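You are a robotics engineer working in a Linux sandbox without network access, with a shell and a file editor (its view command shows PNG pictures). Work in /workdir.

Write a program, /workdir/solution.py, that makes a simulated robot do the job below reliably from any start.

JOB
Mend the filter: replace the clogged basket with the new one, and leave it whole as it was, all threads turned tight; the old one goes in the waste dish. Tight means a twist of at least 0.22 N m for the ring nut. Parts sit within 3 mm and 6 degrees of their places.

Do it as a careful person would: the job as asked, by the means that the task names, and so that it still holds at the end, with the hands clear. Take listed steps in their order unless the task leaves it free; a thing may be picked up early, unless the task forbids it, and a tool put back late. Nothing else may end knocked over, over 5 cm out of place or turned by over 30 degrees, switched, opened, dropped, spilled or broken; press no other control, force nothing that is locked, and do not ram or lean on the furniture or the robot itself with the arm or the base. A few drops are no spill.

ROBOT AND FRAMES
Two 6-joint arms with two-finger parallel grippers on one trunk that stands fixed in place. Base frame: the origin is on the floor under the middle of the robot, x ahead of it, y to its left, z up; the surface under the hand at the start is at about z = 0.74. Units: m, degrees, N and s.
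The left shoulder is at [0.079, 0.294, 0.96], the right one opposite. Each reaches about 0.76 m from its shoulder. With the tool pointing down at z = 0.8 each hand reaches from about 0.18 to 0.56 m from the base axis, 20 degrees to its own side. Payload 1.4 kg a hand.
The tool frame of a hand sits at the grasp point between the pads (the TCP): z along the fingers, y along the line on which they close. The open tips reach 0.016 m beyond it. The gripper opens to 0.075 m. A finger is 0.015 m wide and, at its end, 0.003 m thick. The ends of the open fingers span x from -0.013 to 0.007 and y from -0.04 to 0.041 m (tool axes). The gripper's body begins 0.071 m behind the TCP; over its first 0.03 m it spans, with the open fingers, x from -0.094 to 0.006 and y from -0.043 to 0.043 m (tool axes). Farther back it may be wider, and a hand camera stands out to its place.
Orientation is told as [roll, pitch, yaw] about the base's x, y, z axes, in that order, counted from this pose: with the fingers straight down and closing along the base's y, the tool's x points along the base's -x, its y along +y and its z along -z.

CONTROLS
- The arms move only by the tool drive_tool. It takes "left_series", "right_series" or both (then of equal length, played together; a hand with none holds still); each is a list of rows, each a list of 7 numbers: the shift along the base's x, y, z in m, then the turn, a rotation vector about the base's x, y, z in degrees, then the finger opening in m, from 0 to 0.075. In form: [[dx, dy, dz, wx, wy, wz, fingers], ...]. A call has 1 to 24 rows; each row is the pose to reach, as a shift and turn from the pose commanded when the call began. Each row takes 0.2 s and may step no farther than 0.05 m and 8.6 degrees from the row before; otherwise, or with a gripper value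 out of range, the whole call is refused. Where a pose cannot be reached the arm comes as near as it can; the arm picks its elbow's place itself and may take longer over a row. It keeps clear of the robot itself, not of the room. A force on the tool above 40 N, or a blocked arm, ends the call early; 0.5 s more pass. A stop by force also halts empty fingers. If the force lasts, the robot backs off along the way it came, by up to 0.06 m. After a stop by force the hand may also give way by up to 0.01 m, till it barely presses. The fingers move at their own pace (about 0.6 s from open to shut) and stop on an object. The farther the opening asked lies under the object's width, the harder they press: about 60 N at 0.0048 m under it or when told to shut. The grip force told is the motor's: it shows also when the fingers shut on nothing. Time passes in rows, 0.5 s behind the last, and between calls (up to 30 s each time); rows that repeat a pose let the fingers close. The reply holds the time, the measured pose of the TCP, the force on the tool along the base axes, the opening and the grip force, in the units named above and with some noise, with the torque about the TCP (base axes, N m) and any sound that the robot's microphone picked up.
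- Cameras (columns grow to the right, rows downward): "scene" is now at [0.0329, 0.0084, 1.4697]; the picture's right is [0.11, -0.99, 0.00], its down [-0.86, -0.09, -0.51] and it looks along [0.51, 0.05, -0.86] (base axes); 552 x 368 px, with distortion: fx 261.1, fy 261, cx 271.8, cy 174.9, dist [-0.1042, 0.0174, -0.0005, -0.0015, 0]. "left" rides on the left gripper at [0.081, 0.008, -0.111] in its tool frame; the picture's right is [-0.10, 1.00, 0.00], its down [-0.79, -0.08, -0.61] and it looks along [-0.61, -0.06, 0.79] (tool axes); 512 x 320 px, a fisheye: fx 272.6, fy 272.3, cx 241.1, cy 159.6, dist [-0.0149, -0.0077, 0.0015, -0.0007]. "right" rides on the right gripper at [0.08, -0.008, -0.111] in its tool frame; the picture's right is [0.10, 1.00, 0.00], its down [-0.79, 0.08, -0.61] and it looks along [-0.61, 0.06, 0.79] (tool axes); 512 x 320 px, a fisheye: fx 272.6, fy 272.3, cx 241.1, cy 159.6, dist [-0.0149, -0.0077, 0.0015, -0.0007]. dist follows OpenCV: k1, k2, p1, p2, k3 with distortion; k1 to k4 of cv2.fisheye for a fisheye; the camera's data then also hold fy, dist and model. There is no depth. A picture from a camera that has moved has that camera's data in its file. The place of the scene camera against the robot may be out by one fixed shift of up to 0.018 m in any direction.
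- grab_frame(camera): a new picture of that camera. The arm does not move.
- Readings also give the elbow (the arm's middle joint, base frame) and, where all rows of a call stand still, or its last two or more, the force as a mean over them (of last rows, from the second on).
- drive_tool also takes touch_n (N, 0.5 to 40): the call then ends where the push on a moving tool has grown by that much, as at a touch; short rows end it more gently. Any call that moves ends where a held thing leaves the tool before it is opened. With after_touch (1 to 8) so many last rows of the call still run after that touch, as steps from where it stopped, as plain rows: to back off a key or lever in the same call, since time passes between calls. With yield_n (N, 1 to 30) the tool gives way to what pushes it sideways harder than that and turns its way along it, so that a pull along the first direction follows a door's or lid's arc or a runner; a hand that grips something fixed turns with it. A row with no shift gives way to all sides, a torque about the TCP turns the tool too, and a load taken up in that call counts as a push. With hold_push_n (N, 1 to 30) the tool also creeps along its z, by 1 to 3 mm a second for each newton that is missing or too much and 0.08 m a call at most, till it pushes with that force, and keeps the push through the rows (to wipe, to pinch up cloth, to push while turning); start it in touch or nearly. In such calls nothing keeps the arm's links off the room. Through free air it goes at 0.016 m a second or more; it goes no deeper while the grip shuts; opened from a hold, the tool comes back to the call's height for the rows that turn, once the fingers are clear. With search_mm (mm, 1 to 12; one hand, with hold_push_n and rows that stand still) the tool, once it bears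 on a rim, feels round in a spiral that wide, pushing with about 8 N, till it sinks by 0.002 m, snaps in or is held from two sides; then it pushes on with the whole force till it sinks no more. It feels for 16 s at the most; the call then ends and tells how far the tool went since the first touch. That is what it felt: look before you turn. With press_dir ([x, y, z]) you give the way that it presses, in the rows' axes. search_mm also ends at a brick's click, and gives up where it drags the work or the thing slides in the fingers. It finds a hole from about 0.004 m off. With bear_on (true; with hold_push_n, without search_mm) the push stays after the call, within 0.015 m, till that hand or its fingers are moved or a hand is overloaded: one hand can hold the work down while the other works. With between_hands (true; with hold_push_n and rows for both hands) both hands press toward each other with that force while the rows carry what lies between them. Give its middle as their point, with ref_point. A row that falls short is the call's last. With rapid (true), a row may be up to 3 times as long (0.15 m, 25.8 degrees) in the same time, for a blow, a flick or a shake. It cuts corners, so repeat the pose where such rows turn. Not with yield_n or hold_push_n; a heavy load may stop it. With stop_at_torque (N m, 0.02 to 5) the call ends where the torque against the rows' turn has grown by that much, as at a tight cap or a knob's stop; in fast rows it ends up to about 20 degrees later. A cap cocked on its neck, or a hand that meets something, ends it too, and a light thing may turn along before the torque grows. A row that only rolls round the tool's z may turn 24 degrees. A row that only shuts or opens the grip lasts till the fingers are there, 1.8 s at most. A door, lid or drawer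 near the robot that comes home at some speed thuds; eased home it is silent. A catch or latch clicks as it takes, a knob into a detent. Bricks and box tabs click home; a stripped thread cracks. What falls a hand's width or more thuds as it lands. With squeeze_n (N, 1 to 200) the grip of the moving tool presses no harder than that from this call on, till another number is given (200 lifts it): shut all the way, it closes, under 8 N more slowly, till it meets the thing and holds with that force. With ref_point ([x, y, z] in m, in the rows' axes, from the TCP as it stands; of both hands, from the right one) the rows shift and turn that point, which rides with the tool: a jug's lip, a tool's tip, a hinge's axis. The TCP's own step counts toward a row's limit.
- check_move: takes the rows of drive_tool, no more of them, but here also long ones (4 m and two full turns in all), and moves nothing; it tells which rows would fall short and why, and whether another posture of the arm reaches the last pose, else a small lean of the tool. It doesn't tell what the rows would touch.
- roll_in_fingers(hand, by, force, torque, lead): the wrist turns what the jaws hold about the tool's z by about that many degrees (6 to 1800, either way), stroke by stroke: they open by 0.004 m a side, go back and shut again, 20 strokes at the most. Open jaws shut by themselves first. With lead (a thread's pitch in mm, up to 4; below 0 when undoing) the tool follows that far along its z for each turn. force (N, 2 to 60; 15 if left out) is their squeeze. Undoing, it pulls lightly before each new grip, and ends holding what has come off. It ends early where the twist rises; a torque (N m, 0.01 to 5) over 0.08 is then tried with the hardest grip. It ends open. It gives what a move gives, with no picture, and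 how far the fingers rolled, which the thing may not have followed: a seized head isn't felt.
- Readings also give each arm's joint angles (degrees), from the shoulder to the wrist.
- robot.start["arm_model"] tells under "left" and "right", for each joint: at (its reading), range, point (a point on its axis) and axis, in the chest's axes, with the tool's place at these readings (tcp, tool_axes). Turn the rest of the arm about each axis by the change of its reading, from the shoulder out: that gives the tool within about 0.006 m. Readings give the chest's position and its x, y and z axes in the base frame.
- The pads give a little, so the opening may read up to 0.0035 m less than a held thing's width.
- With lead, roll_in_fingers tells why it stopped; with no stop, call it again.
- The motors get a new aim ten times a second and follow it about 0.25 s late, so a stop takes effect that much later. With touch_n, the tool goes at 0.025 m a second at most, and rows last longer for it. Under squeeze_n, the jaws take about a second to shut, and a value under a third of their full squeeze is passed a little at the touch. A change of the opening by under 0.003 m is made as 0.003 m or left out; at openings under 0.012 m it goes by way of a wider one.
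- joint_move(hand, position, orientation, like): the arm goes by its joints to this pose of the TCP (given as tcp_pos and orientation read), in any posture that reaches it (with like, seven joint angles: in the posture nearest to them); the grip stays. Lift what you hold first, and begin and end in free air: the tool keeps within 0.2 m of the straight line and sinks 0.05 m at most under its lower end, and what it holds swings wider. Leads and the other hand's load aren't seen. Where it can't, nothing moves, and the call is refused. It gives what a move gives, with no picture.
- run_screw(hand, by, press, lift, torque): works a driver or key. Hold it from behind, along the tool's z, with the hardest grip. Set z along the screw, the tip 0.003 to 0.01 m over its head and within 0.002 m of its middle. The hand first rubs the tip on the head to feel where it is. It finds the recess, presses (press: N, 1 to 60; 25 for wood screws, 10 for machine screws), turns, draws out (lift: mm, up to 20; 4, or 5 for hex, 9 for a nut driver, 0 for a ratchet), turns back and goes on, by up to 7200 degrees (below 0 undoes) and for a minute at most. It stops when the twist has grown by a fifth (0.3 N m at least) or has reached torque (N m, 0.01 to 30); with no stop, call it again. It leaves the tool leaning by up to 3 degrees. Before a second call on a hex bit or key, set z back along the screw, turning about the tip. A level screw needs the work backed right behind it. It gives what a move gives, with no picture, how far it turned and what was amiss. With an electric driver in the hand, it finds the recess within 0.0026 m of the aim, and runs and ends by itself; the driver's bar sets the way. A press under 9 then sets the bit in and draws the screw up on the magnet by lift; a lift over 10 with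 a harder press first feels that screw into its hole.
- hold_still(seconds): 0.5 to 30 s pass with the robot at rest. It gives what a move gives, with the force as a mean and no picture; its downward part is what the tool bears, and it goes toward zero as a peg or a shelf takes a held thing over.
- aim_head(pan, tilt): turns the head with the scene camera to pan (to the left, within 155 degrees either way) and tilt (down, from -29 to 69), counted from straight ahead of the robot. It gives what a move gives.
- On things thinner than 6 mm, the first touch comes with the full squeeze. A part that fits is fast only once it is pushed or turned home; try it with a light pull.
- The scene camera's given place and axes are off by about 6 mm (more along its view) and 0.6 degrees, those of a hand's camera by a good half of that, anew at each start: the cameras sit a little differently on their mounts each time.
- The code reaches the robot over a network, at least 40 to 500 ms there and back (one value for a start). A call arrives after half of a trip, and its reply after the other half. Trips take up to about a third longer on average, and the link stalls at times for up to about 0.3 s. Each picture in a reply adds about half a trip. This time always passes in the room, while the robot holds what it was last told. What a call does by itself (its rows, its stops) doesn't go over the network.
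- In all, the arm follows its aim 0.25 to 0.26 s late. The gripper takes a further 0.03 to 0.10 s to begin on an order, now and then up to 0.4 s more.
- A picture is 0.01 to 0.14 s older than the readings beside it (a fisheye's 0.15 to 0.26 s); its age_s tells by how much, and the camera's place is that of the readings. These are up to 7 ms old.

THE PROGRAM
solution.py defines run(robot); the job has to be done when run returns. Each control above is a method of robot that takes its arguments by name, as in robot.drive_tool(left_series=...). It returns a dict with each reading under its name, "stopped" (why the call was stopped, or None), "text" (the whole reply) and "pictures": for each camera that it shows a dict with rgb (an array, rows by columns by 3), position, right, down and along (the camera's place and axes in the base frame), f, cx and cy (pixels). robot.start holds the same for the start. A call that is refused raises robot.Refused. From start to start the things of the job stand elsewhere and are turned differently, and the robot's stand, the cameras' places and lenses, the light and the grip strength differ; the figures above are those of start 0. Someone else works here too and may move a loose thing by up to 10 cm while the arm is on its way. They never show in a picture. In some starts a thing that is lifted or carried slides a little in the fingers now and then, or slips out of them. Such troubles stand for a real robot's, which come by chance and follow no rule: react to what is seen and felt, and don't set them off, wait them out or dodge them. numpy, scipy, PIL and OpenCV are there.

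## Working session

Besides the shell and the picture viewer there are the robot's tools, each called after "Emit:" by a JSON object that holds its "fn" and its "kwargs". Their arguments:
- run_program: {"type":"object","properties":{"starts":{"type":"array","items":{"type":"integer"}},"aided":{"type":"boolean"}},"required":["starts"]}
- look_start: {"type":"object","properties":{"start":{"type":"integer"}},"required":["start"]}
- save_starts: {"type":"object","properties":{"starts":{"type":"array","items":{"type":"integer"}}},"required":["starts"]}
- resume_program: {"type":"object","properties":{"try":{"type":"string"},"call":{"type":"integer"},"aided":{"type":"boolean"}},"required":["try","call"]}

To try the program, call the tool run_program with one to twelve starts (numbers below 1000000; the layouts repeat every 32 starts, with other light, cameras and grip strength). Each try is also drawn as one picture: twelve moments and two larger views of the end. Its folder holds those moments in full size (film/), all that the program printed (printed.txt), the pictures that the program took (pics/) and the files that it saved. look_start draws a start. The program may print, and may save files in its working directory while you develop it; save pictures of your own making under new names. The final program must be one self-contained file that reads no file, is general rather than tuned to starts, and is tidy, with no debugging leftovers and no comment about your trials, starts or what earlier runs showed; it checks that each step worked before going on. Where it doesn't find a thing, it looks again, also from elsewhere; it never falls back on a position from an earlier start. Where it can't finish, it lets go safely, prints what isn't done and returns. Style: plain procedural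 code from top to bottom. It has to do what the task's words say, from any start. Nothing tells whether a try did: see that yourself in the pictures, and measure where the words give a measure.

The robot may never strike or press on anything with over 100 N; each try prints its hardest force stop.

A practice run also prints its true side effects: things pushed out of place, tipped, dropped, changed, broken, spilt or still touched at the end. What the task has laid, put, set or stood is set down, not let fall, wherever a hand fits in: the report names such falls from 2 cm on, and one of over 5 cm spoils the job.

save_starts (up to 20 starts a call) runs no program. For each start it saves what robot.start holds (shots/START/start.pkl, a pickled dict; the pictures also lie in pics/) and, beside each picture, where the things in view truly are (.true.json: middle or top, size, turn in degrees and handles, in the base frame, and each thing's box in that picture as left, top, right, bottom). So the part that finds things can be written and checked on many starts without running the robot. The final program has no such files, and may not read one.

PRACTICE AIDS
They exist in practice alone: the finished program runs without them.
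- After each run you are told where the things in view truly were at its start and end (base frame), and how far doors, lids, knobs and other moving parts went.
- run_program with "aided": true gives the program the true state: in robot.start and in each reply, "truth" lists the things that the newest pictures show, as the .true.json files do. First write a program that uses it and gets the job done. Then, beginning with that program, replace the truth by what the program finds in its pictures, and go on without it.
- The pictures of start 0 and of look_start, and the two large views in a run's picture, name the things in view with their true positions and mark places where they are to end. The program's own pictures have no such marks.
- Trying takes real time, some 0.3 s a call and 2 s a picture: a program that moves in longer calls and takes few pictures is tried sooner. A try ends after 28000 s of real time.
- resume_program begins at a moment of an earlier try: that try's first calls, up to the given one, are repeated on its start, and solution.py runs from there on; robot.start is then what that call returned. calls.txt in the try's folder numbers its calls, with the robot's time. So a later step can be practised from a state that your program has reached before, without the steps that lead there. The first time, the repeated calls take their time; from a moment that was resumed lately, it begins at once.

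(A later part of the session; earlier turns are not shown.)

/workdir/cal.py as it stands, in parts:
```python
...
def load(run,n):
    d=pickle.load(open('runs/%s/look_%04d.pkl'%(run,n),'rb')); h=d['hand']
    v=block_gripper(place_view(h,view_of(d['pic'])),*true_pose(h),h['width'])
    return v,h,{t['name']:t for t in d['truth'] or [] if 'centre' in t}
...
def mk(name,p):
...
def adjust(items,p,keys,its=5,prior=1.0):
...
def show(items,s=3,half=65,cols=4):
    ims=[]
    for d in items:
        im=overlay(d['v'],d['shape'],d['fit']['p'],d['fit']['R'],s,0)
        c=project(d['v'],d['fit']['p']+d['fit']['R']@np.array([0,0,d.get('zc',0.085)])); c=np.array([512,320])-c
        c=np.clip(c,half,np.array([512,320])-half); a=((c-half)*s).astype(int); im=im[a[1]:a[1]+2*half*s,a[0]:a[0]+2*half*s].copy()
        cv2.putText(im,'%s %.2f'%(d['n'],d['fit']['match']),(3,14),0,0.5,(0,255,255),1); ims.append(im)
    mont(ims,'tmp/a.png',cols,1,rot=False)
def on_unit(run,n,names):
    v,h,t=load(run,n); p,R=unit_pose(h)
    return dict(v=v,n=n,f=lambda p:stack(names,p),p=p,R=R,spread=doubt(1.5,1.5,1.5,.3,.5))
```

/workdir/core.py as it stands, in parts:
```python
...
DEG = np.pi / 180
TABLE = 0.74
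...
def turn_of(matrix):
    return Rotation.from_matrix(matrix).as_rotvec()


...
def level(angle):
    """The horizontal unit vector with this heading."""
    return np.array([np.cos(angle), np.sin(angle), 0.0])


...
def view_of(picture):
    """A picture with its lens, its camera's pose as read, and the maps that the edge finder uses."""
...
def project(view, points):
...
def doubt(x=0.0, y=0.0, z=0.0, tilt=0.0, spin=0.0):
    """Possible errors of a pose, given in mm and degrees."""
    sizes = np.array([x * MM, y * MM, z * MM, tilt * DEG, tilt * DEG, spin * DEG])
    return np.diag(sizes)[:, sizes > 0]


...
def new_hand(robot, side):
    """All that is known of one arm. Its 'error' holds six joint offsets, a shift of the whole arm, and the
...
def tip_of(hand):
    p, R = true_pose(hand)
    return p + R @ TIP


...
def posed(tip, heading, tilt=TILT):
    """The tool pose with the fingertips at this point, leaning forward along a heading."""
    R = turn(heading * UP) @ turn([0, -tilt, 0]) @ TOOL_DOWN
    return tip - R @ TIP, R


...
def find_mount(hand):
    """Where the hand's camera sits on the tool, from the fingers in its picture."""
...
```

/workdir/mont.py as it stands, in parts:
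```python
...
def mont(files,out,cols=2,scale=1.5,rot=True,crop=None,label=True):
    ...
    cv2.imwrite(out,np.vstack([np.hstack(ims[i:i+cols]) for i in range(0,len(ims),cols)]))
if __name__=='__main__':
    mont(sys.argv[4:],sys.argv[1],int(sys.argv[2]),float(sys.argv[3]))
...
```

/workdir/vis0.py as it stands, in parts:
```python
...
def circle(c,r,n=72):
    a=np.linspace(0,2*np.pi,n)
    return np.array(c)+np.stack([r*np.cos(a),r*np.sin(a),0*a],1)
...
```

View /workdir/tmp/a.png

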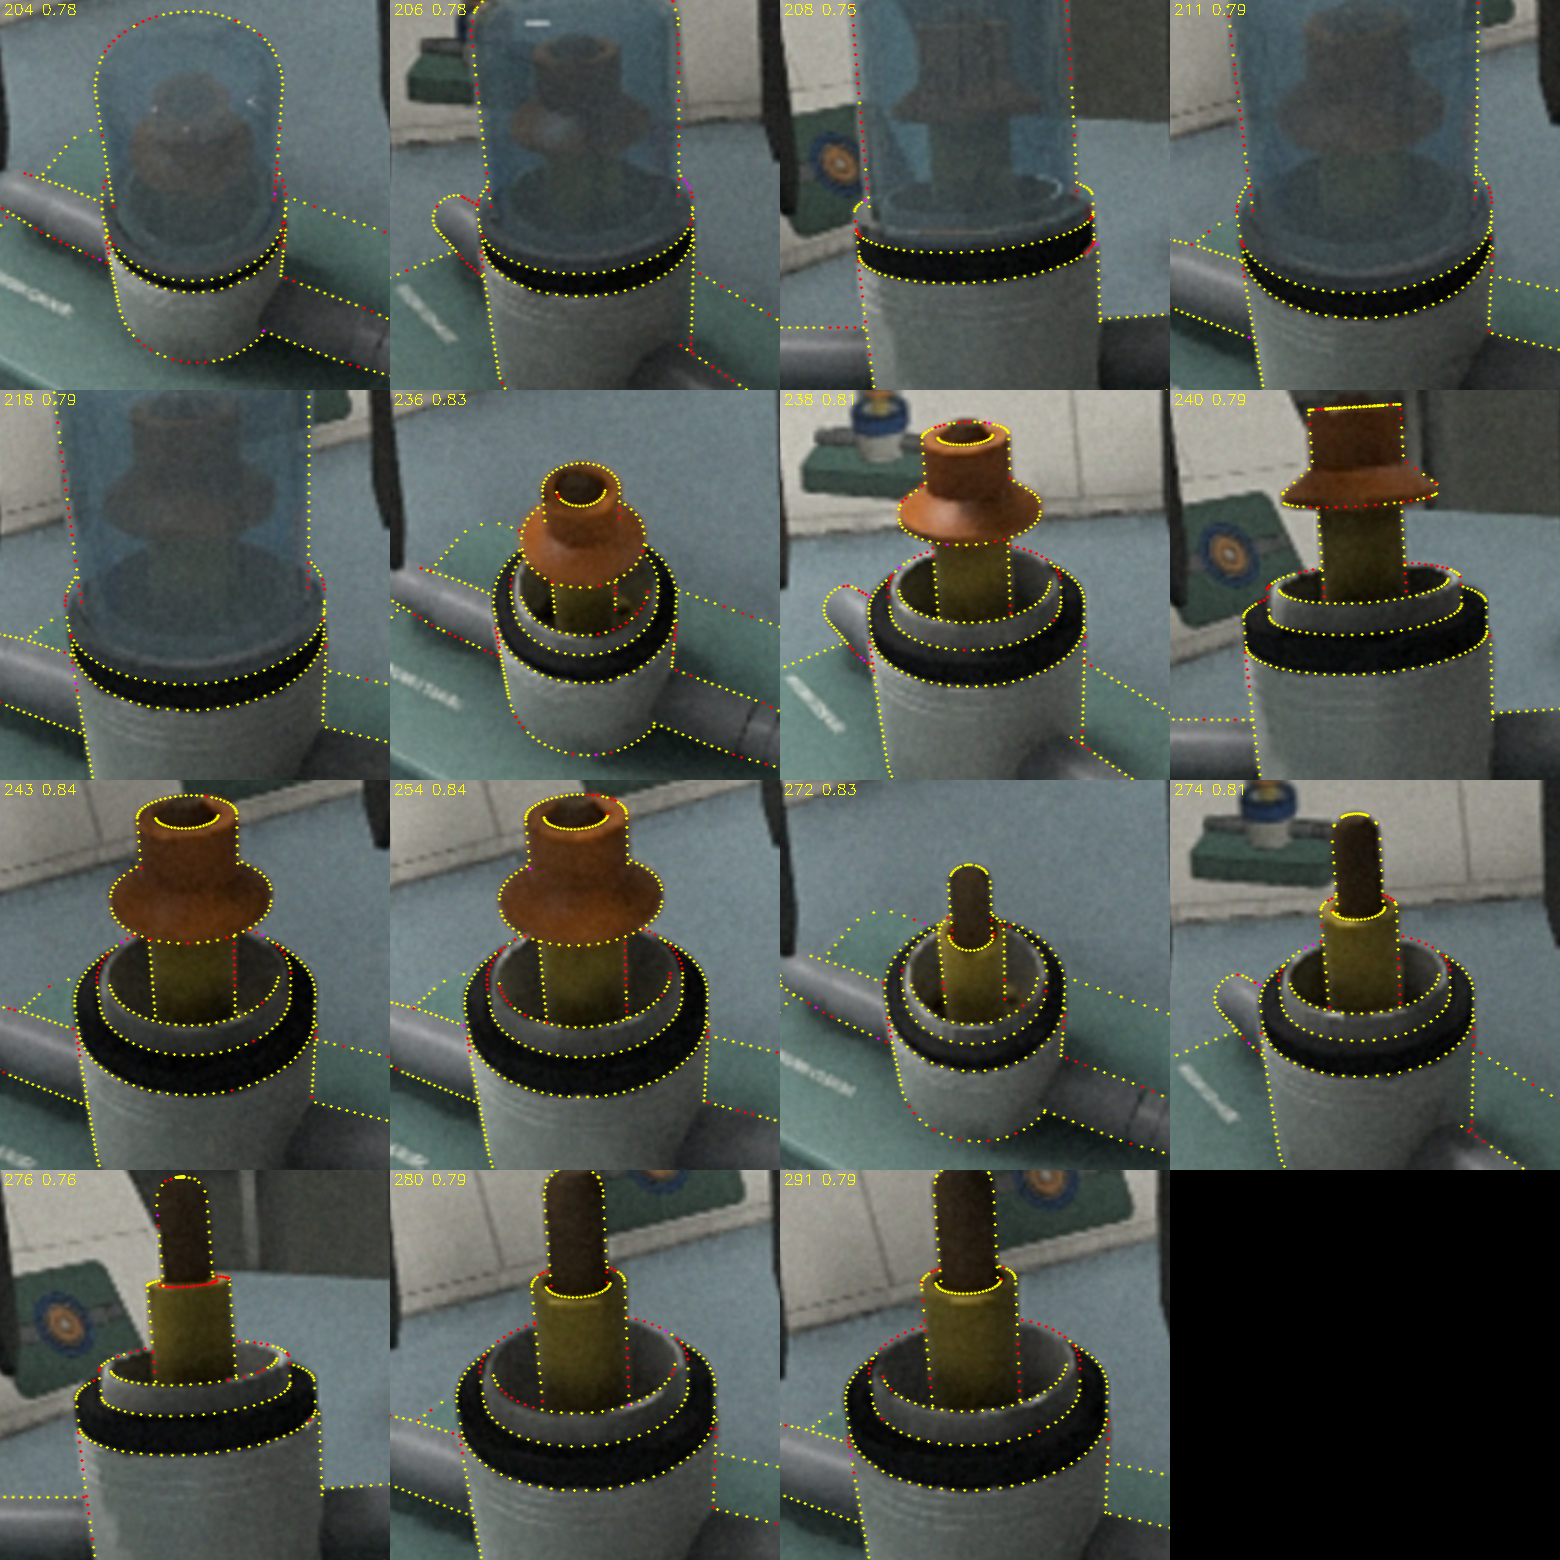

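```bash
cd /workdir && cat > t9.py <<'E'
from cal import *
p=pickle.load(open('tmp/P1.pkl','rb'))
def free(run,n,name,truth,held):
    v,h,t=load(run,n); tip=tip_of(h)
    if held: c=np.r_[tip[:2],t[truth]['foot_top_z'][0]]
    else: c=np.r_[np.array(t[truth]['centre'][:2])+[-0.005,0.003],t[truth]['foot_top_z'][0]]
    return dict(v=v,n=n,f=lambda p:mk(name,p),p=c,R=np.eye(3),spread=doubt(3,3,3,1),zc=0.025 if name!='basket' else 0.03,t=t[truth],h=h)
p['tubeh']=43.4; p['sbore']=6.1
I=[free('011_start4',n,'strainer','coarse strainer',1) for n in (297,299,303,311)]+[free('011_start4',n,'strainer','coarse strainer',0) for n in (313,318,320,322,324)]
p=adjust(I,p,'sf sfh tube sbore'.split())
for d in I: print(d['n'],d['fit']['p']*1e3,d['t']['centre'],turn_of(d['fit']['R'])/DEG,(d['fit']['p']-tip_of(d['h']))*1e3)
J=[free('011_start4',n,'basket','clogged basket',1) for n in (352,354)]
p['stemh']=89.8
p=adjust(J,p,'cup cuph cupi stem'.split())
for d in J: print(d['n'],d['fit']['p']*1e3,d['t']['centre'],turn_of(d['fit']['R'])/DEG,(d['fit']['p']-tip_of(d['h']))*1e3)
K=[on_unit('008_start4',n,'base nut dome') for n in (5,7,9,11,13)]
p=adjust(K,p,'nut nuth nuti nutz'.split())
N=[free('010_start4',n,'nut','ring nut',1) for n in (196,198)]+[free('009_start4',n,'nut','ring nut',1) for n in (192,)]+[free('010_start4',n,'nut','ring nut',0) for n in (200,)]
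p=adjust(N,p,'nuth nuti nutc'.split())
for d in N: print(d['n'],d['fit']['p']*1e3,d['t']['centre'],turn_of(d['fit']['R'])/DEG,(d['fit']['p']-tip_of(d['h']))*1e3)
pickle.dump(p,open('tmp/P2.pkl','wb'))
show(I[:1]+I[3:]+J+K[2:]+N)
E
time python3 t9.py
```

```text
sf=17.03(0.09) sfh=3.68(0.20) tube=8.72(0.04) sbore=5.87(0.09)
297 [513.21 134.38 853.95] [0.511, 0.133, 0.877] [0.45 1.1  0.  ] [  1.26  -0.6  -30.15]
299 [513.19 135.   879.23] [0.51, 0.133, 0.902] [0.36 0.79 0.  ] [  1.03  -0.51 -29.82]
303 [462.47 301.94 750.32] [0.466, 0.299, 0.773] [ 0.08 -0.18  0.  ] [  1.39  -0.17 -29.8 ]
311 [463.98 301.89 739.48] [0.467, 0.299, 0.762] [0.04 0.32 0.  ] [  1.88  -0.22 -30.14]
313 [463.41 301.85 739.96] [0.467, 0.299, 0.762] [0.23 0.54 0.  ] [  0.97  -0.19 -26.71]
318 [464.58 302.37 741.59] [0.467, 0.299, 0.762] [ 0.37 -0.36  0.  ] [  4.59   0.48 -90.58]
320 [465.01 301.69 739.2 ] [0.467, 0.299, 0.762] [ 0.24 -0.2   0.  ] [ 22.34   0.27 -69.84]
322 [463.45 301.03 740.44] [0.467, 0.299, 0.762] [0.36 0.28 0.  ] [ 22.71   5.11 -49.13]
324 [464.24 301.92 740.53] [0.467, 0.299, 0.762] [ 0.22 -0.62  0.  ] [ 22.05  -3.32 -32.21]
cup=17.07(0.13) cuph=23.24(0.30) cupi=14.48(0.20) stem=5.32(0.07)
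352 [511.45 132.75 825.97] [0.512, 0.132, 0.872] [0.78 1.75 0.  ] [ -0.26  -0.14 -68.51]
354 [512.11 131.5  845.15] [0.51, 0.132, 0.891] [-0.38 -0.36  0.  ] [  1.07  -0.92 -68.  ]
nut=31.01(0.06) nuth=22.31(0.14) nuti=24.63(0.12) nutz=65.02(0.11)
nuth=22.33(0.14) nuti=23.87(0.11) nutc=0.48(0.21)
196 [362.43 238.75 737.4 ] [0.365, 0.238, 0.752] [0.02 0.34 0.  ] [ 0.31 -0.19 -2.62]
198 [362.25 238.51 737.4 ] [0.365, 0.238, 0.751] [0.21 0.36 0.  ] [ 0.43 -0.19 -2.51]
192 [514.63 132.7  877.38] [0.515, 0.132, 0.889] [-0.49  0.46  0.  ] [ 0.97  0.15 -3.  ]
200 [362.09 238.81 737.13] [0.365, 0.238, 0.751] [0.06 0.32 0.  ] [ 20.57  -4.81 -34.12]
real	0m4.706s
user	0m4.822s
sys	0m0.267s
```

View /workdir/tmp/a.png

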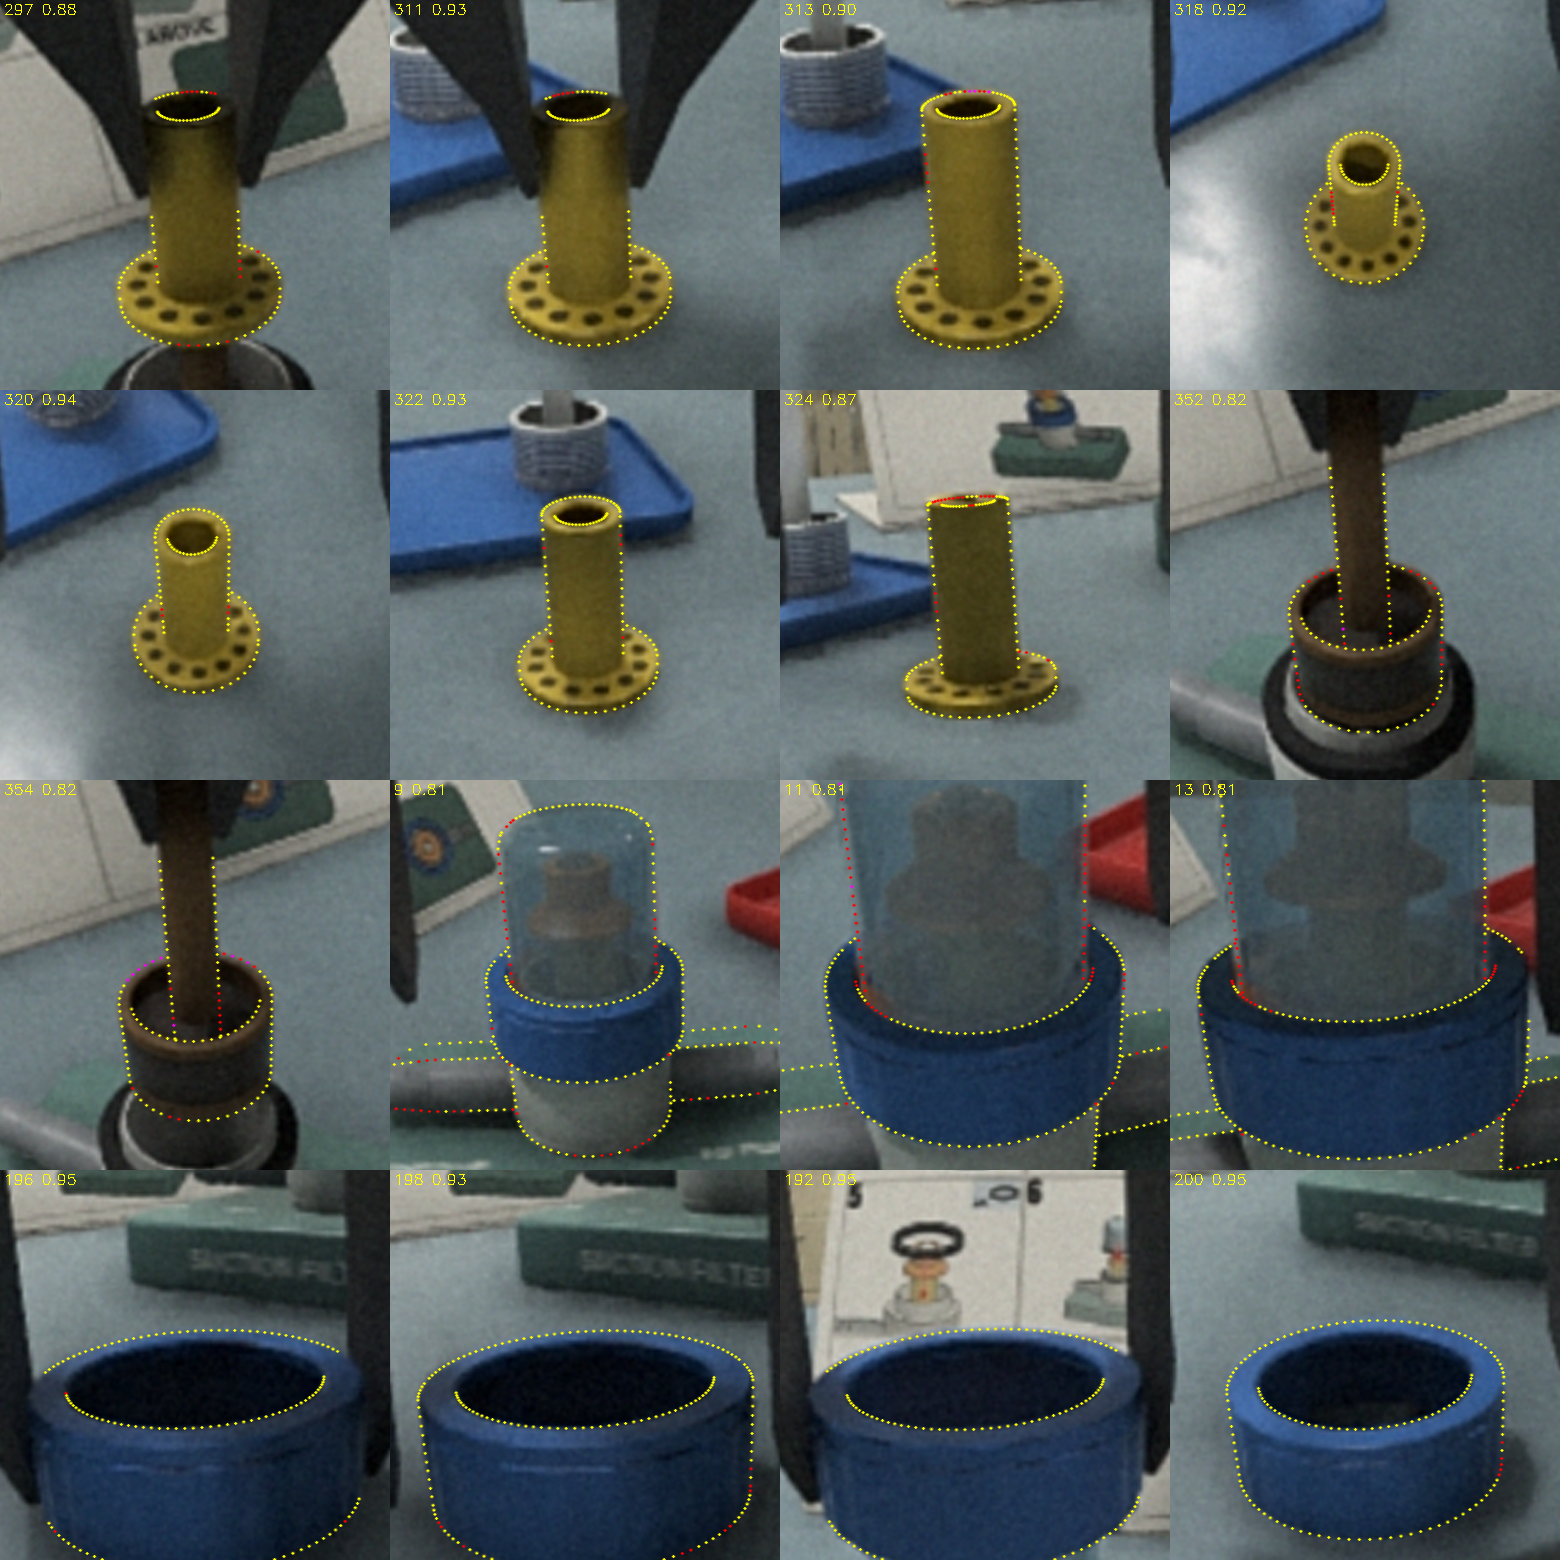

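```bash
cd /workdir && cat > exp10.py <<'E'
def run(robot):
    robot = Spy(robot)
    L, Rr = new_hand(robot, 'left'), new_hand(robot, 'right')
    log(find_mount(L), find_mount(Rr))
    log(go(Rr, posed(np.array([0.24, -0.42, 1.0]), -30 * DEG, 0)))
    log(go(L, posed(np.array([0.24, 0.46, 1.0]), 30 * DEG, 0)))
    robot.aim_head(pan=10, tilt=55)
    r = robot.grab_frame(camera='scene')
    _pk.dump(dict(pic=r['pictures']['scene'], truth=r['truth'], L={k: x for k, x in L.items() if k != 'robot'}), open('scene.pkl', 'wb'))
E
./mk exp10.py
```

```text
(no output)
```

Emit:
{"fn": "run_program", "kwargs": {"starts": [0,1,2,3,4,5,6,7,8,9,10,11], "aided": true}}

```text
start 0: the program ran to its end; ended at 9 s after 6 calls; force stops 0; side effects: none; picture: runs/012_start0/film.png
truly, at the start (base frame, m): suction filter unit middle [0.409, 0.139, 0.783], turned -46.0 degrees; new basket middle [0.471, 0.313, 0.791], turned -157.0 degrees; coarse strainer middle [0.409, 0.139, 0.822], turned -46.0 degrees; splash cone middle [0.409, 0.139, 0.853], turned -46.0 degrees; filter dome middle [0.409, 0.139, 0.848], turned -46.0 degrees; ring nut middle [0.409, 0.139, 0.816], turned -46.0 degrees; clogged basket middle [0.409, 0.139, 0.821], turned -46.0 degrees; waste dish top [0.424, -0.124, 0.746], turned -69.0 degrees; waste dish middle [0.424, -0.124, 0.753], turned -69.0 degrees; blue spares tray middle [0.451, 0.345, 0.745], turned -112.0 degrees; suction filter leaflet middle [0.718, 0.105, 0.873], turned -71.0 degrees
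truly, at the end (base frame, m): suction filter unit middle [0.409, 0.139, 0.783], turned -46.0 degrees; new basket middle [0.471, 0.313, 0.791], turned -157.0 degrees; coarse strainer middle [0.409, 0.139, 0.822], turned -46.0 degrees; splash cone middle [0.409, 0.139, 0.853], turned -46.0 degrees; filter dome middle [0.409, 0.139, 0.848], turned -46.0 degrees; ring nut middle [0.409, 0.139, 0.816], turned -46.0 degrees; clogged basket middle [0.409, 0.139, 0.821], turned -46.0 degrees; waste dish top [0.424, -0.124, 0.746], turned -69.0 degrees; blue spares tray middle [0.451, 0.345, 0.745], turned -112.0 degrees; waste dish middle [0.424, -0.124, 0.753], turned -69.0 degrees

start 1: the program ran to its end; ended at 9 s after 6 calls; force stops 0; side effects: none; picture: runs/012_start1/film.png
truly, at the start (base frame, m): suction filter unit middle [0.491, 0.118, 0.783], turned -87.0 degrees; new basket middle [0.49, 0.356, 0.791], turned -34.0 degrees; coarse strainer middle [0.491, 0.118, 0.822], turned -87.0 degrees; splash cone middle [0.491, 0.118, 0.853], turned -87.0 degrees; filter dome middle [0.491, 0.118, 0.848], turned -87.0 degrees; ring nut middle [0.491, 0.118, 0.816], turned -87.0 degrees; waste dish top [0.43, -0.169, 0.746], turned -113.0 degrees; waste dish middle [0.43, -0.169, 0.753], turned -113.0 degrees; blue spares tray middle [0.509, 0.333, 0.745], turned -78.0 degrees
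truly, at the end (base frame, m): suction filter unit middle [0.491, 0.118, 0.783], turned -87.0 degrees; new basket middle [0.49, 0.356, 0.791], turned -34.0 degrees; coarse strainer middle [0.491, 0.118, 0.822], turned -87.0 degrees; splash cone middle [0.491, 0.118, 0.853], turned -87.0 degrees; filter dome middle [0.491, 0.118, 0.848], turned -87.0 degrees; ring nut middle [0.491, 0.118, 0.816], turned -87.0 degrees; waste dish top [0.43, -0.169, 0.746], turned -113.0 degrees; blue spares tray middle [0.509, 0.333, 0.745], turned -78.0 degrees; waste dish middle [0.43, -0.169, 0.753], turned -113.0 degrees

start 2: the program ran to its end; ended at 9 s after 6 calls; force stops 0; side effects: none; picture: runs/012_start2/film.png
truly, at the start (base frame, m): suction filter unit middle [0.516, 0.087, 0.783], turned -98.0 degrees; new basket middle [0.497, 0.242, 0.791], turned 138.0 degrees; coarse strainer middle [0.516, 0.087, 0.822], turned -98.0 degrees; splash cone middle [0.516, 0.087, 0.853], turned -98.0 degrees; filter dome middle [0.516, 0.087, 0.848], turned -98.0 degrees; ring nut middle [0.516, 0.087, 0.816], turned -98.0 degrees; waste dish top [0.439, -0.194, 0.746], turned -87.0 degrees; waste dish middle [0.439, -0.194, 0.753], turned -87.0 degrees; blue spares tray middle [0.518, 0.272, 0.745], turned -100.0 degrees
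truly, at the end (base frame, m): suction filter unit middle [0.516, 0.087, 0.783], turned -98.0 degrees; new basket middle [0.497, 0.242, 0.791], turned 138.0 degrees; coarse strainer middle [0.516, 0.087, 0.822], turned -98.0 degrees; splash cone middle [0.516, 0.087, 0.853], turned -98.0 degrees; filter dome middle [0.516, 0.087, 0.848], turned -98.0 degrees; ring nut middle [0.516, 0.087, 0.816], turned -98.0 degrees; waste dish top [0.439, -0.194, 0.746], turned -87.0 degrees; waste dish middle [0.439, -0.194, 0.753], turned -87.0 degrees; blue spares tray middle [0.518, 0.272, 0.745], turned -100.0 degrees

start 3: the program ran to its end; ended at 10 s after 6 calls; force stops 0; side effects: none; picture: runs/012_start3/film.png
truly, at the start (base frame, m): suction filter unit middle [0.502, 0.03, 0.783], turned -98.0 degrees; new basket middle [0.576, 0.269, 0.791], turned 18.0 degrees; coarse strainer middle [0.502, 0.03, 0.822], turned -98.0 degrees; splash cone middle [0.502, 0.03, 0.853], turned -98.0 degrees; filter dome middle [0.502, 0.03, 0.848], turned -98.0 degrees; ring nut middle [0.502, 0.03, 0.816], turned -98.0 degrees; waste dish top [0.565, -0.226, 0.746], turned -112.0 degrees; blue spares tray middle [0.557, 0.27, 0.745], turned -86.0 degrees; waste dish middle [0.565, -0.226, 0.753], turned -112.0 degrees
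truly, at the end (base frame, m): suction filter unit middle [0.502, 0.03, 0.783], turned -98.0 degrees; new basket middle [0.576, 0.269, 0.791], turned 18.0 degrees; coarse strainer middle [0.502, 0.03, 0.822], turned -98.0 degrees; splash cone middle [0.502, 0.03, 0.853], turned -98.0 degrees; filter dome middle [0.502, 0.03, 0.848], turned -98.0 degrees; ring nut middle [0.502, 0.03, 0.816], turned -98.0 degrees; clogged basket middle [0.502, 0.03, 0.821], turned -98.0 degrees; waste dish top [0.565, -0.226, 0.746], turned -112.0 degrees

start 4: the program ran to its end; ended at 11 s after 6 calls; force stops 0; side effects: none; picture: runs/012_start4/film.png
truly, at the start (base frame, m): suction filter unit middle [0.513, 0.132, 0.783], turned -143.0 degrees; new basket middle [0.572, 0.335, 0.791], turned -35.0 degrees; coarse strainer middle [0.513, 0.132, 0.822], turned -143.0 degrees; splash cone middle [0.513, 0.132, 0.853], turned -143.0 degrees; filter dome middle [0.513, 0.132, 0.848], turned -143.0 degrees; ring nut middle [0.513, 0.132, 0.816], turned -143.0 degrees; waste dish top [0.513, -0.121, 0.746], turned -108.0 degrees; blue spares tray middle [0.561, 0.351, 0.745], turned -62.0 degrees; waste dish middle [0.513, -0.121, 0.753], turned -108.0 degrees
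truly, at the end (base frame, m): suction filter unit middle [0.513, 0.132, 0.783], turned -143.0 degrees; new basket middle [0.572, 0.335, 0.791], turned -35.0 degrees; coarse strainer middle [0.513, 0.132, 0.822], turned -143.0 degrees; splash cone middle [0.513, 0.132, 0.853], turned -143.0 degrees; filter dome middle [0.513, 0.132, 0.848], turned -143.0 degrees; ring nut middle [0.513, 0.132, 0.816], turned -143.0 degrees; waste dish top [0.513, -0.121, 0.746], turned -108.0 degrees; blue spares tray middle [0.561, 0.351, 0.745], turned -62.0 degrees

start 5: the program ran to its end; ended at 9 s after 6 calls; force stops 0; side effects: none; picture: runs/012_start5/film.png
truly, at the start (base frame, m): suction filter unit middle [0.488, 0.094, 0.783], turned -82.0 degrees; new basket middle [0.504, 0.384, 0.791], turned 56.0 degrees; splash cone middle [0.488, 0.094, 0.853], turned -82.0 degrees; filter dome middle [0.488, 0.094, 0.848], turned -82.0 degrees; ring nut middle [0.488, 0.094, 0.816], turned -82.0 degrees; waste dish top [0.492, -0.102, 0.746], turned -57.0 degrees; waste dish middle [0.492, -0.102, 0.753], turned -57.0 degrees; blue spares tray middle [0.533, 0.4, 0.745], turned -105.0 degrees
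truly, at the end (base frame, m): suction filter unit middle [0.488, 0.094, 0.783], turned -82.0 degrees; new basket middle [0.504, 0.384, 0.791], turned 56.0 degrees; coarse strainer middle [0.488, 0.094, 0.822], turned -82.0 degrees; splash cone middle [0.488, 0.094, 0.853], turned -82.0 degrees; filter dome middle [0.488, 0.094, 0.848], turned -82.0 degrees; ring nut middle [0.488, 0.094, 0.816], turned -82.0 degrees; clogged basket middle [0.488, 0.094, 0.821], turned -82.0 degrees; waste dish top [0.492, -0.102, 0.746], turned -57.0 degrees; blue spares tray middle [0.533, 0.4, 0.745], turned -105.0 degrees

start 6: the program ran to its end; ended at 9 s after 6 calls; force stops 0; side effects: none; picture: runs/012_start6/film.png
truly, at the start (base frame, m): suction filter unit middle [0.486, 0.116, 0.783], turned -111.0 degrees; new basket middle [0.54, 0.403, 0.791], turned -133.0 degrees; coarse strainer middle [0.486, 0.116, 0.822], turned -111.0 degrees; splash cone middle [0.486, 0.116, 0.853], turned -111.0 degrees; filter dome middle [0.486, 0.116, 0.848], turned -111.0 degrees; ring nut middle [0.486, 0.116, 0.816], turned -111.0 degrees; waste dish top [0.465, -0.104, 0.746], turned -88.0 degrees; waste dish middle [0.465, -0.104, 0.753], turned -88.0 degrees; blue spares tray middle [0.526, 0.4, 0.745], turned -88.0 degrees
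truly, at the end (base frame, m): suction filter unit middle [0.486, 0.116, 0.783], turned -111.0 degrees; new basket middle [0.54, 0.403, 0.791], turned -133.0 degrees; coarse strainer middle [0.486, 0.116, 0.822], turned -111.0 degrees; splash cone middle [0.486, 0.116, 0.853], turned -111.0 degrees; filter dome middle [0.486, 0.116, 0.848], turned -111.0 degrees; ring nut middle [0.486, 0.116, 0.816], turned -111.0 degrees; clogged basket middle [0.486, 0.116, 0.821], turned -111.0 degrees; waste dish top [0.465, -0.104, 0.746], turned -88.0 degrees; blue spares tray middle [0.526, 0.4, 0.745], turned -88.0 degrees

start 7: the program ran to its end; ended at 9 s after 6 calls; force stops 0; side effects: none; picture: runs/012_start7/film.png
truly, at the start (base frame, m): suction filter unit middle [0.54, 0.166, 0.783], turned -119.0 degrees; new basket middle [0.46, 0.346, 0.791], turned -56.0 degrees; coarse strainer middle [0.54, 0.166, 0.822], turned -119.0 degrees; splash cone middle [0.54, 0.166, 0.853], turned -119.0 degrees; filter dome middle [0.54, 0.166, 0.848], turned -119.0 degrees; ring nut middle [0.54, 0.166, 0.816], turned -119.0 degrees; waste dish top [0.474, -0.069, 0.746], turned -115.0 degrees; waste dish middle [0.474, -0.069, 0.753], turned -115.0 degrees; blue spares tray middle [0.476, 0.378, 0.745], turned -100.0 degrees
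truly, at the end (base frame, m): suction filter unit middle [0.54, 0.166, 0.783], turned -119.0 degrees; new basket middle [0.46, 0.346, 0.791], turned -56.0 degrees; coarse strainer middle [0.54, 0.166, 0.822], turned -119.0 degrees; splash cone middle [0.54, 0.166, 0.853], turned -119.0 degrees; filter dome middle [0.54, 0.166, 0.848], turned -119.0 degrees; ring nut middle [0.54, 0.166, 0.816], turned -119.0 degrees; waste dish top [0.474, -0.069, 0.746], turned -115.0 degrees; blue spares tray middle [0.476, 0.378, 0.745], turned -100.0 degrees

start 8: the program ran to its end; ended at 8 s after 6 calls; force stops 0; side effects: none; picture: runs/012_start8/film.png
truly, at the start (base frame, m): suction filter unit middle [0.511, 0.084, 0.783], turned -87.0 degrees; new basket middle [0.495, 0.34, 0.791], turned 102.0 degrees; coarse strainer middle [0.511, 0.084, 0.822], turned -87.0 degrees; splash cone middle [0.511, 0.084, 0.853], turned -87.0 degrees; filter dome middle [0.511, 0.084, 0.848], turned -87.0 degrees; ring nut middle [0.511, 0.084, 0.816], turned -87.0 degrees; waste dish top [0.569, -0.089, 0.746], turned -96.0 degrees; waste dish middle [0.569, -0.089, 0.753], turned -96.0 degrees; blue spares tray middle [0.478, 0.371, 0.745], turned -75.0 degrees
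truly, at the end (base frame, m): suction filter unit middle [0.511, 0.084, 0.783], turned -87.0 degrees; new basket middle [0.495, 0.34, 0.791], turned 102.0 degrees; coarse strainer middle [0.511, 0.084, 0.822], turned -87.0 degrees; splash cone middle [0.511, 0.084, 0.853], turned -87.0 degrees; filter dome middle [0.511, 0.084, 0.848], turned -87.0 degrees; ring nut middle [0.511, 0.084, 0.816], turned -87.0 degrees; waste dish top [0.569, -0.089, 0.746], turned -96.0 degrees; blue spares tray middle [0.478, 0.371, 0.745], turned -75.0 degrees

start 9: the program ran to its end; ended at 12 s after 6 calls; force stops 0; side effects: none; picture: runs/012_start9/film.png
truly, at the start (base frame, m): suction filter unit middle [0.509, 0.018, 0.783], turned -109.0 degrees; new basket middle [0.377, 0.306, 0.791], turned 27.0 degrees; coarse strainer middle [0.509, 0.018, 0.822], turned -109.0 degrees; splash cone middle [0.509, 0.018, 0.853], turned -109.0 degrees; filter dome middle [0.509, 0.018, 0.848], turned -109.0 degrees; ring nut middle [0.509, 0.018, 0.816], turned -109.0 degrees; waste dish top [0.368, -0.201, 0.746], turned -97.0 degrees; waste dish middle [0.368, -0.201, 0.753], turned -97.0 degrees; blue spares tray middle [0.394, 0.277, 0.745], turned -81.0 degrees; suction filter leaflet middle [0.721, 0.037, 0.873], turned -95.0 degrees
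truly, at the end (base frame, m): suction filter unit middle [0.509, 0.018, 0.783], turned -109.0 degrees; new basket middle [0.377, 0.306, 0.791], turned 27.0 degrees; coarse strainer middle [0.509, 0.018, 0.822], turned -109.0 degrees; splash cone middle [0.509, 0.018, 0.853], turned -109.0 degrees; filter dome middle [0.509, 0.018, 0.848], turned -109.0 degrees; ring nut middle [0.509, 0.018, 0.816], turned -109.0 degrees; clogged basket middle [0.509, 0.018, 0.821], turned -109.0 degrees; waste dish top [0.368, -0.201, 0.746], turned -97.0 degrees; blue spares tray middle [0.394, 0.277, 0.745], turned -81.0 degrees; waste dish middle [0.368, -0.201, 0.753], turned -97.0 degrees

start 10: the program ran to its end; ended at 10 s after 6 calls; force stops 0; side effects: none; picture: runs/012_start10/film.png
truly, at the start (base frame, m): suction filter unit middle [0.444, 0.169, 0.783], turned -81.0 degrees; new basket middle [0.494, 0.307, 0.791], turned -44.0 degrees; coarse strainer middle [0.444, 0.169, 0.822], turned -81.0 degrees; splash cone middle [0.444, 0.169, 0.853], turned -81.0 degrees; filter dome middle [0.444, 0.169, 0.848], turned -81.0 degrees; ring nut middle [0.444, 0.169, 0.816], turned -81.0 degrees; waste dish top [0.553, -0.174, 0.746], turned -101.0 degrees; blue spares tray middle [0.503, 0.346, 0.745], turned -70.0 degrees; waste dish middle [0.553, -0.174, 0.753], turned -101.0 degrees
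truly, at the end (base frame, m): suction filter unit middle [0.444, 0.169, 0.783], turned -81.0 degrees; new basket middle [0.494, 0.307, 0.791], turned -44.0 degrees; coarse strainer middle [0.444, 0.169, 0.822], turned -81.0 degrees; splash cone middle [0.444, 0.169, 0.853], turned -81.0 degrees; filter dome middle [0.444, 0.169, 0.848], turned -81.0 degrees; ring nut middle [0.444, 0.169, 0.816], turned -81.0 degrees; waste dish top [0.553, -0.174, 0.746], turned -101.0 degrees; blue spares tray middle [0.503, 0.346, 0.745], turned -70.0 degrees

start 11: the program ran to its end; ended at 11 s after 6 calls; force stops 0; side effects: none; picture: runs/012_start11/film.png
truly, at the start (base frame, m): suction filter unit middle [0.535, 0.248, 0.783], turned -132.0 degrees; new basket middle [0.473, 0.417, 0.791], turned 56.0 degrees; coarse strainer middle [0.535, 0.248, 0.822], turned -132.0 degrees; splash cone middle [0.535, 0.248, 0.853], turned -132.0 degrees; filter dome middle [0.535, 0.248, 0.848], turned -132.0 degrees; ring nut middle [0.535, 0.248, 0.816], turned -132.0 degrees; waste dish top [0.469, -0.021, 0.746], turned -59.0 degrees; waste dish middle [0.469, -0.021, 0.753], turned -59.0 degrees; blue spares tray middle [0.449, 0.443, 0.745], turned -62.0 degrees
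truly, at the end (base frame, m): suction filter unit middle [0.535, 0.248, 0.783], turned -132.0 degrees; new basket middle [0.473, 0.417, 0.791], turned 56.0 degrees; coarse strainer middle [0.535, 0.248, 0.822], turned -132.0 degrees; splash cone middle [0.535, 0.248, 0.853], turned -132.0 degrees; filter dome middle [0.535, 0.248, 0.848], turned -132.0 degrees; ring nut middle [0.535, 0.248, 0.816], turned -132.0 degrees; waste dish top [0.469, -0.021, 0.746], turned -59.0 degrees; blue spares tray middle [0.449, 0.443, 0.745], turned -62.0 degrees
```

```bash
cd /workdir && cat > top.py <<'E'
from core import *
import pickle
from mont import mont
def scene(s):
    d=pickle.load(open('runs/012_start%d/scene.pkl'%s,'rb')); return view_of(d['pic']),d
def topview(v,cell=0.003,x=(0.1,0.9),y=(-0.5,0.8),z=TABLE):
    X,Y=np.meshgrid(np.arange(x[1],x[0],-cell),np.arange(y[1],y[0],-cell),indexing='ij')
    uv=project(v,np.dstack([X,Y,0*X+z])).astype(np.float32)
    return cv2.remap(v['rgb'],uv[...,0],uv[...,1],cv2.INTER_CUBIC)
if __name__=='__main__':
    ims=[]
    for s in range(12):
        v,d=scene(s); im=topview(v,0.0025)[...,::-1].copy()
        for r in (0.3,0.6): cv2.circle(im,(int(0.5/0.0025),int(0.84/0.0025)),int(r/0.0025),(0,255,255),1)
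        cv2.putText(im,str(s),(3,14),0,0.5,(0,255,255),1); ims.append(im)
    mont(ims,'tmp/a.png',3,1,rot=False)
E
python3 top.py
```

```text
(no output)
```

View /workdir/tmp/a.png

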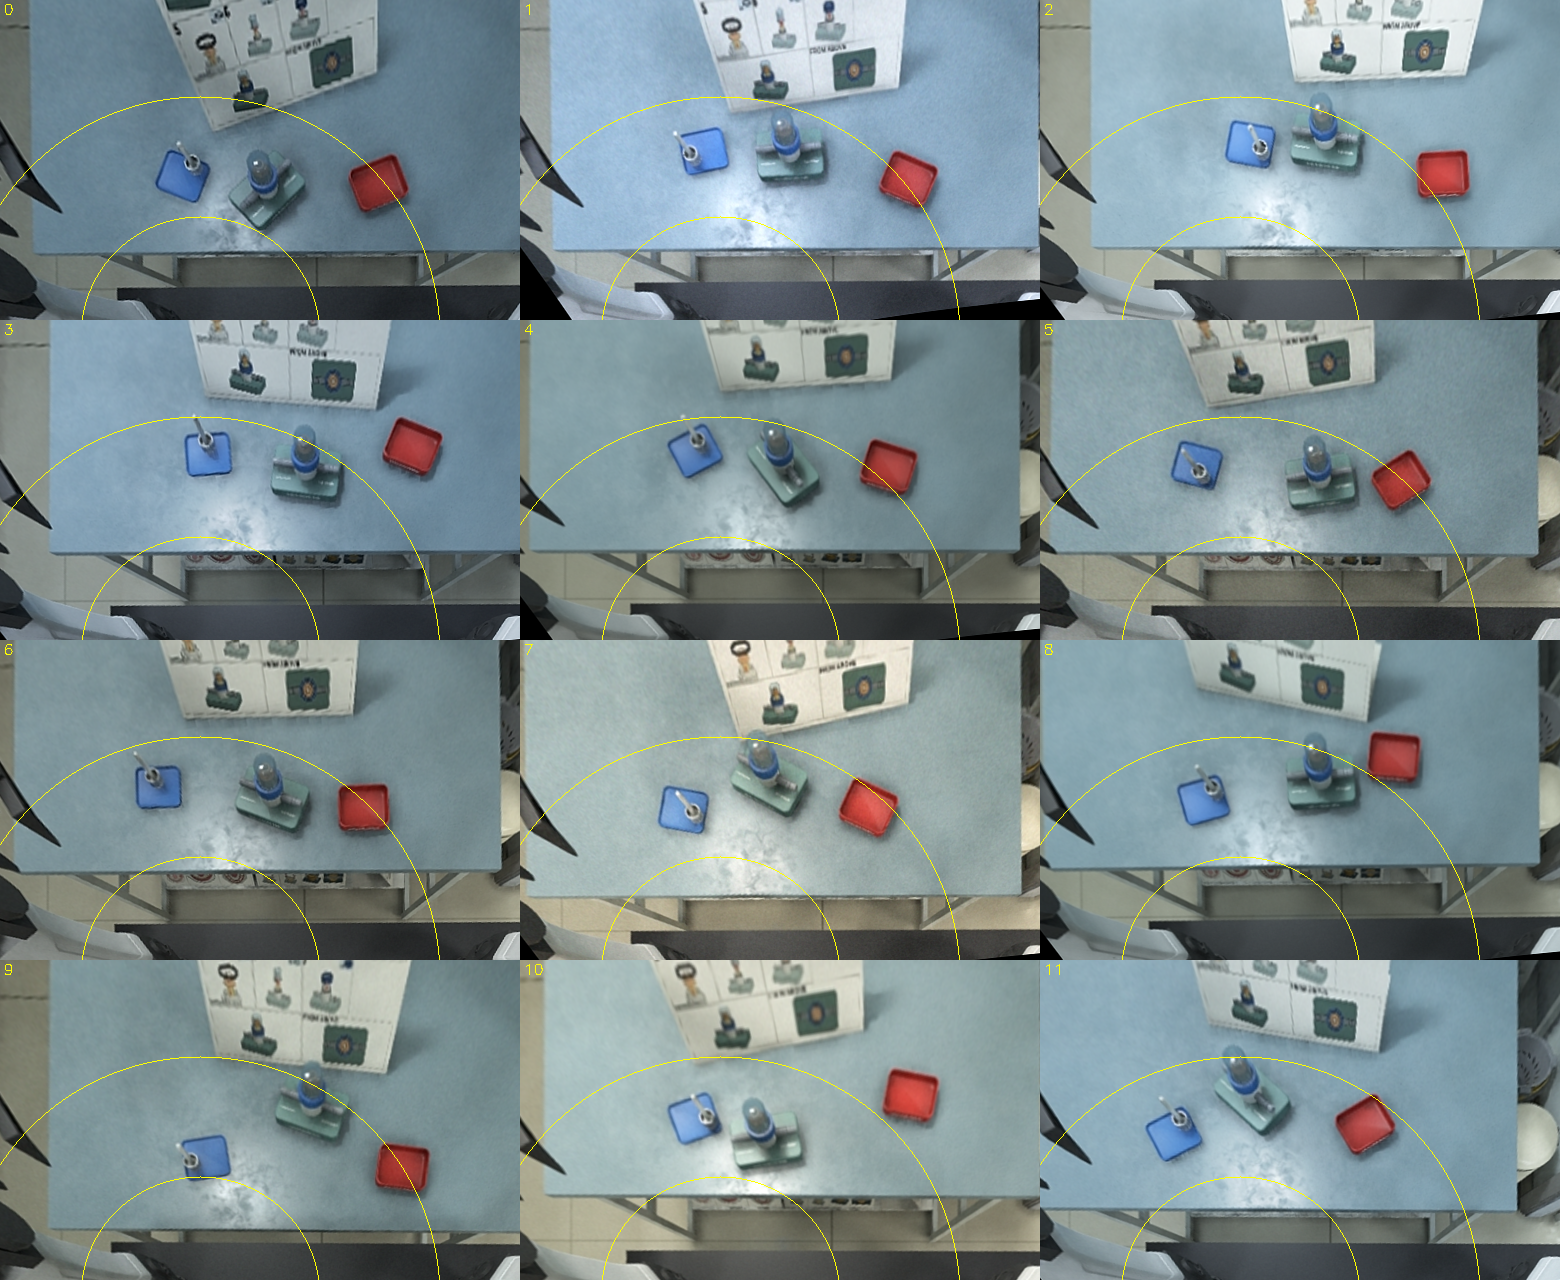

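```bash
cd /workdir && cat > exp11.py <<'E'
def run(robot):
    robot = Spy(robot)
    L, Rr = new_hand(robot, 'left'), new_hand(robot, 'right')
    go(Rr, posed(np.array([0.24, -0.42, 1.0]), -30 * DEG, 0))
    S = L['shoulder'] * [1, 1, 0]; log(S)
    p0, R0 = L['aim']
    for tilt in (10, 20, 30, 45, 60):
        for z in (0.745, 0.81, 0.92):
            out = []
            for h, da in ((-60, 0), (-30, 0), (0, 0), (45, 0), (-20, 40), (-20, -40)):
                rs = np.arange(0.46, 0.12, -0.015)
                poses = [posed(S + r * level(h * DEG) + z * UP, (h + da) * DEG, tilt * DEG) for r in rs]
                rows = [np.r_[p - p0, turn_of(R @ R0.T) / DEG, 0.075].tolist() for p, R in poses]
                t = robot.r.check_move(left_series=rows)['text']
                m = re.search(r'\(row (\d+): ([^;]*);', t)
                out.append('%.2f %s' % (rs[int(m.group(1)) - 1], m.group(2)[-8:]) if m else 'ok')
            log(tilt, z, out)
E
./mk exp11.py; python3 - <<'E'
import json,glob,numpy as np
for s in range(32):
    T={}
    for f in glob.glob('/workdir/shots/%d/pics/*.true.json'%s):
        d=json.load(open(f)); d=d if isinstance(d,list) else d.get('things',d)
        for t in d:
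            if 'centre' in t: T[t['name']]=np.array(t['centre'][:2])
    r=lambda n,sh=(0.06,0.3): '%.2f'%np.hypot(*(T[n]-sh)) if n in T else ' -- '
    print(s,r('suction filter unit'),r('new basket'),r('waste dish'),'|',r('suction filter unit',(0.06,-0.3)),r('waste dish',(0.06,-0.3)),end='  ||  ' if s%3<2 else '\n')
E
```

```text
0 0.38 0.41 0.56 | 0.56 0.40  ||  1 0.47 0.43 0.60 | 0.60 0.39  ||  2 0.50 0.44 0.62 | 0.60 0.39
3 0.52 0.52 0.73 | 0.55 0.51  ||  4 0.48 0.51 0.62 | 0.63 0.49  ||  5 0.47 0.45 0.59 | 0.58 0.48
6 0.46 0.49 0.57 | 0.60 0.45  ||  7 0.50 0.40 0.55 | 0.67 0.47  ||  8 0.50 0.44 0.64 | 0.59 0.55
9 0.53 0.32 0.59 | 0.55 0.32  ||  10 0.41 0.43 0.68 | 0.61 0.51  ||  11 0.48 0.43 0.52 | 0.73 0.50
12 0.50 0.55 0.71 | 0.58 0.58  ||  13 0.51 0.38 0.67 | 0.55 0.36  ||  14 0.52 0.43 0.67 | 0.55 0.46
15 0.46 0.42 0.61 | 0.63 0.47  ||  16 0.52 0.46 0.71 | 0.59 0.51  ||  17 0.47 0.49 0.65 | 0.59 0.52
18 0.47 0.37 0.60 | 0.58 0.40  ||  19 0.44 0.35 0.51 | 0.63 0.42  ||  20 0.48 0.47 0.59 | 0.60 0.47
21 0.44 0.51 0.64 | 0.60 0.50  ||  22 0.39 0.50 0.64 | 0.63 0.51  ||  23 0.26 0.34 0.51 | 0.54 0.41
24 0.48 0.42 0.58 | 0.74 0.52  ||  25 0.39 0.35 0.55 | 0.55 0.36  ||  26 0.49 0.43 0.66 | 0.58 0.46
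27 0.47 0.40 0.59 | 0.60 0.42  ||  28 0.44 0.47 0.56 | 0.69 0.50  ||  29 0.49 0.53 0.70 | 0.62 0.55
30 0.48 0.43 0.66 | 0.58 0.52  ||  31 0.47 0.39 0.66 | 0.56 0.48  ||  
```

Emit:
{"fn": "run_program", "kwargs": {"starts": [4], "aided": true}}

```text
start 4: the program ran to its end; ended at 35 s after 91 calls; force stops 0; side effects: none; picture: runs/013_start4/film.png
truly, at the start (base frame, m): suction filter unit middle [0.513, 0.132, 0.783], turned -143.0 degrees; new basket middle [0.572, 0.335, 0.791], turned -35.0 degrees; coarse strainer middle [0.513, 0.132, 0.822], turned -143.0 degrees; splash cone middle [0.513, 0.132, 0.853], turned -143.0 degrees; filter dome middle [0.513, 0.132, 0.848], turned -143.0 degrees; ring nut middle [0.513, 0.132, 0.816], turned -143.0 degrees; waste dish top [0.513, -0.121, 0.746], turned -108.0 degrees; blue spares tray middle [0.561, 0.351, 0.745], turned -62.0 degrees; waste dish middle [0.513, -0.121, 0.753], turned -108.0 degrees
truly, at the end (base frame, m): suction filter unit middle [0.513, 0.132, 0.783], turned -143.0 degrees; coarse strainer middle [0.513, 0.132, 0.822], turned -143.0 degrees; splash cone middle [0.513, 0.132, 0.853], turned -143.0 degrees; filter dome middle [0.513, 0.132, 0.848], turned -143.0 degrees; ring nut middle [0.513, 0.132, 0.816], turned -143.0 degrees; waste dish top [0.513, -0.121, 0.746], turned -108.0 degrees; blue spares tray middle [0.561, 0.351, 0.745], turned -62.0 degrees; waste dish middle [0.513, -0.121, 0.753], turned -108.0 degrees
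```

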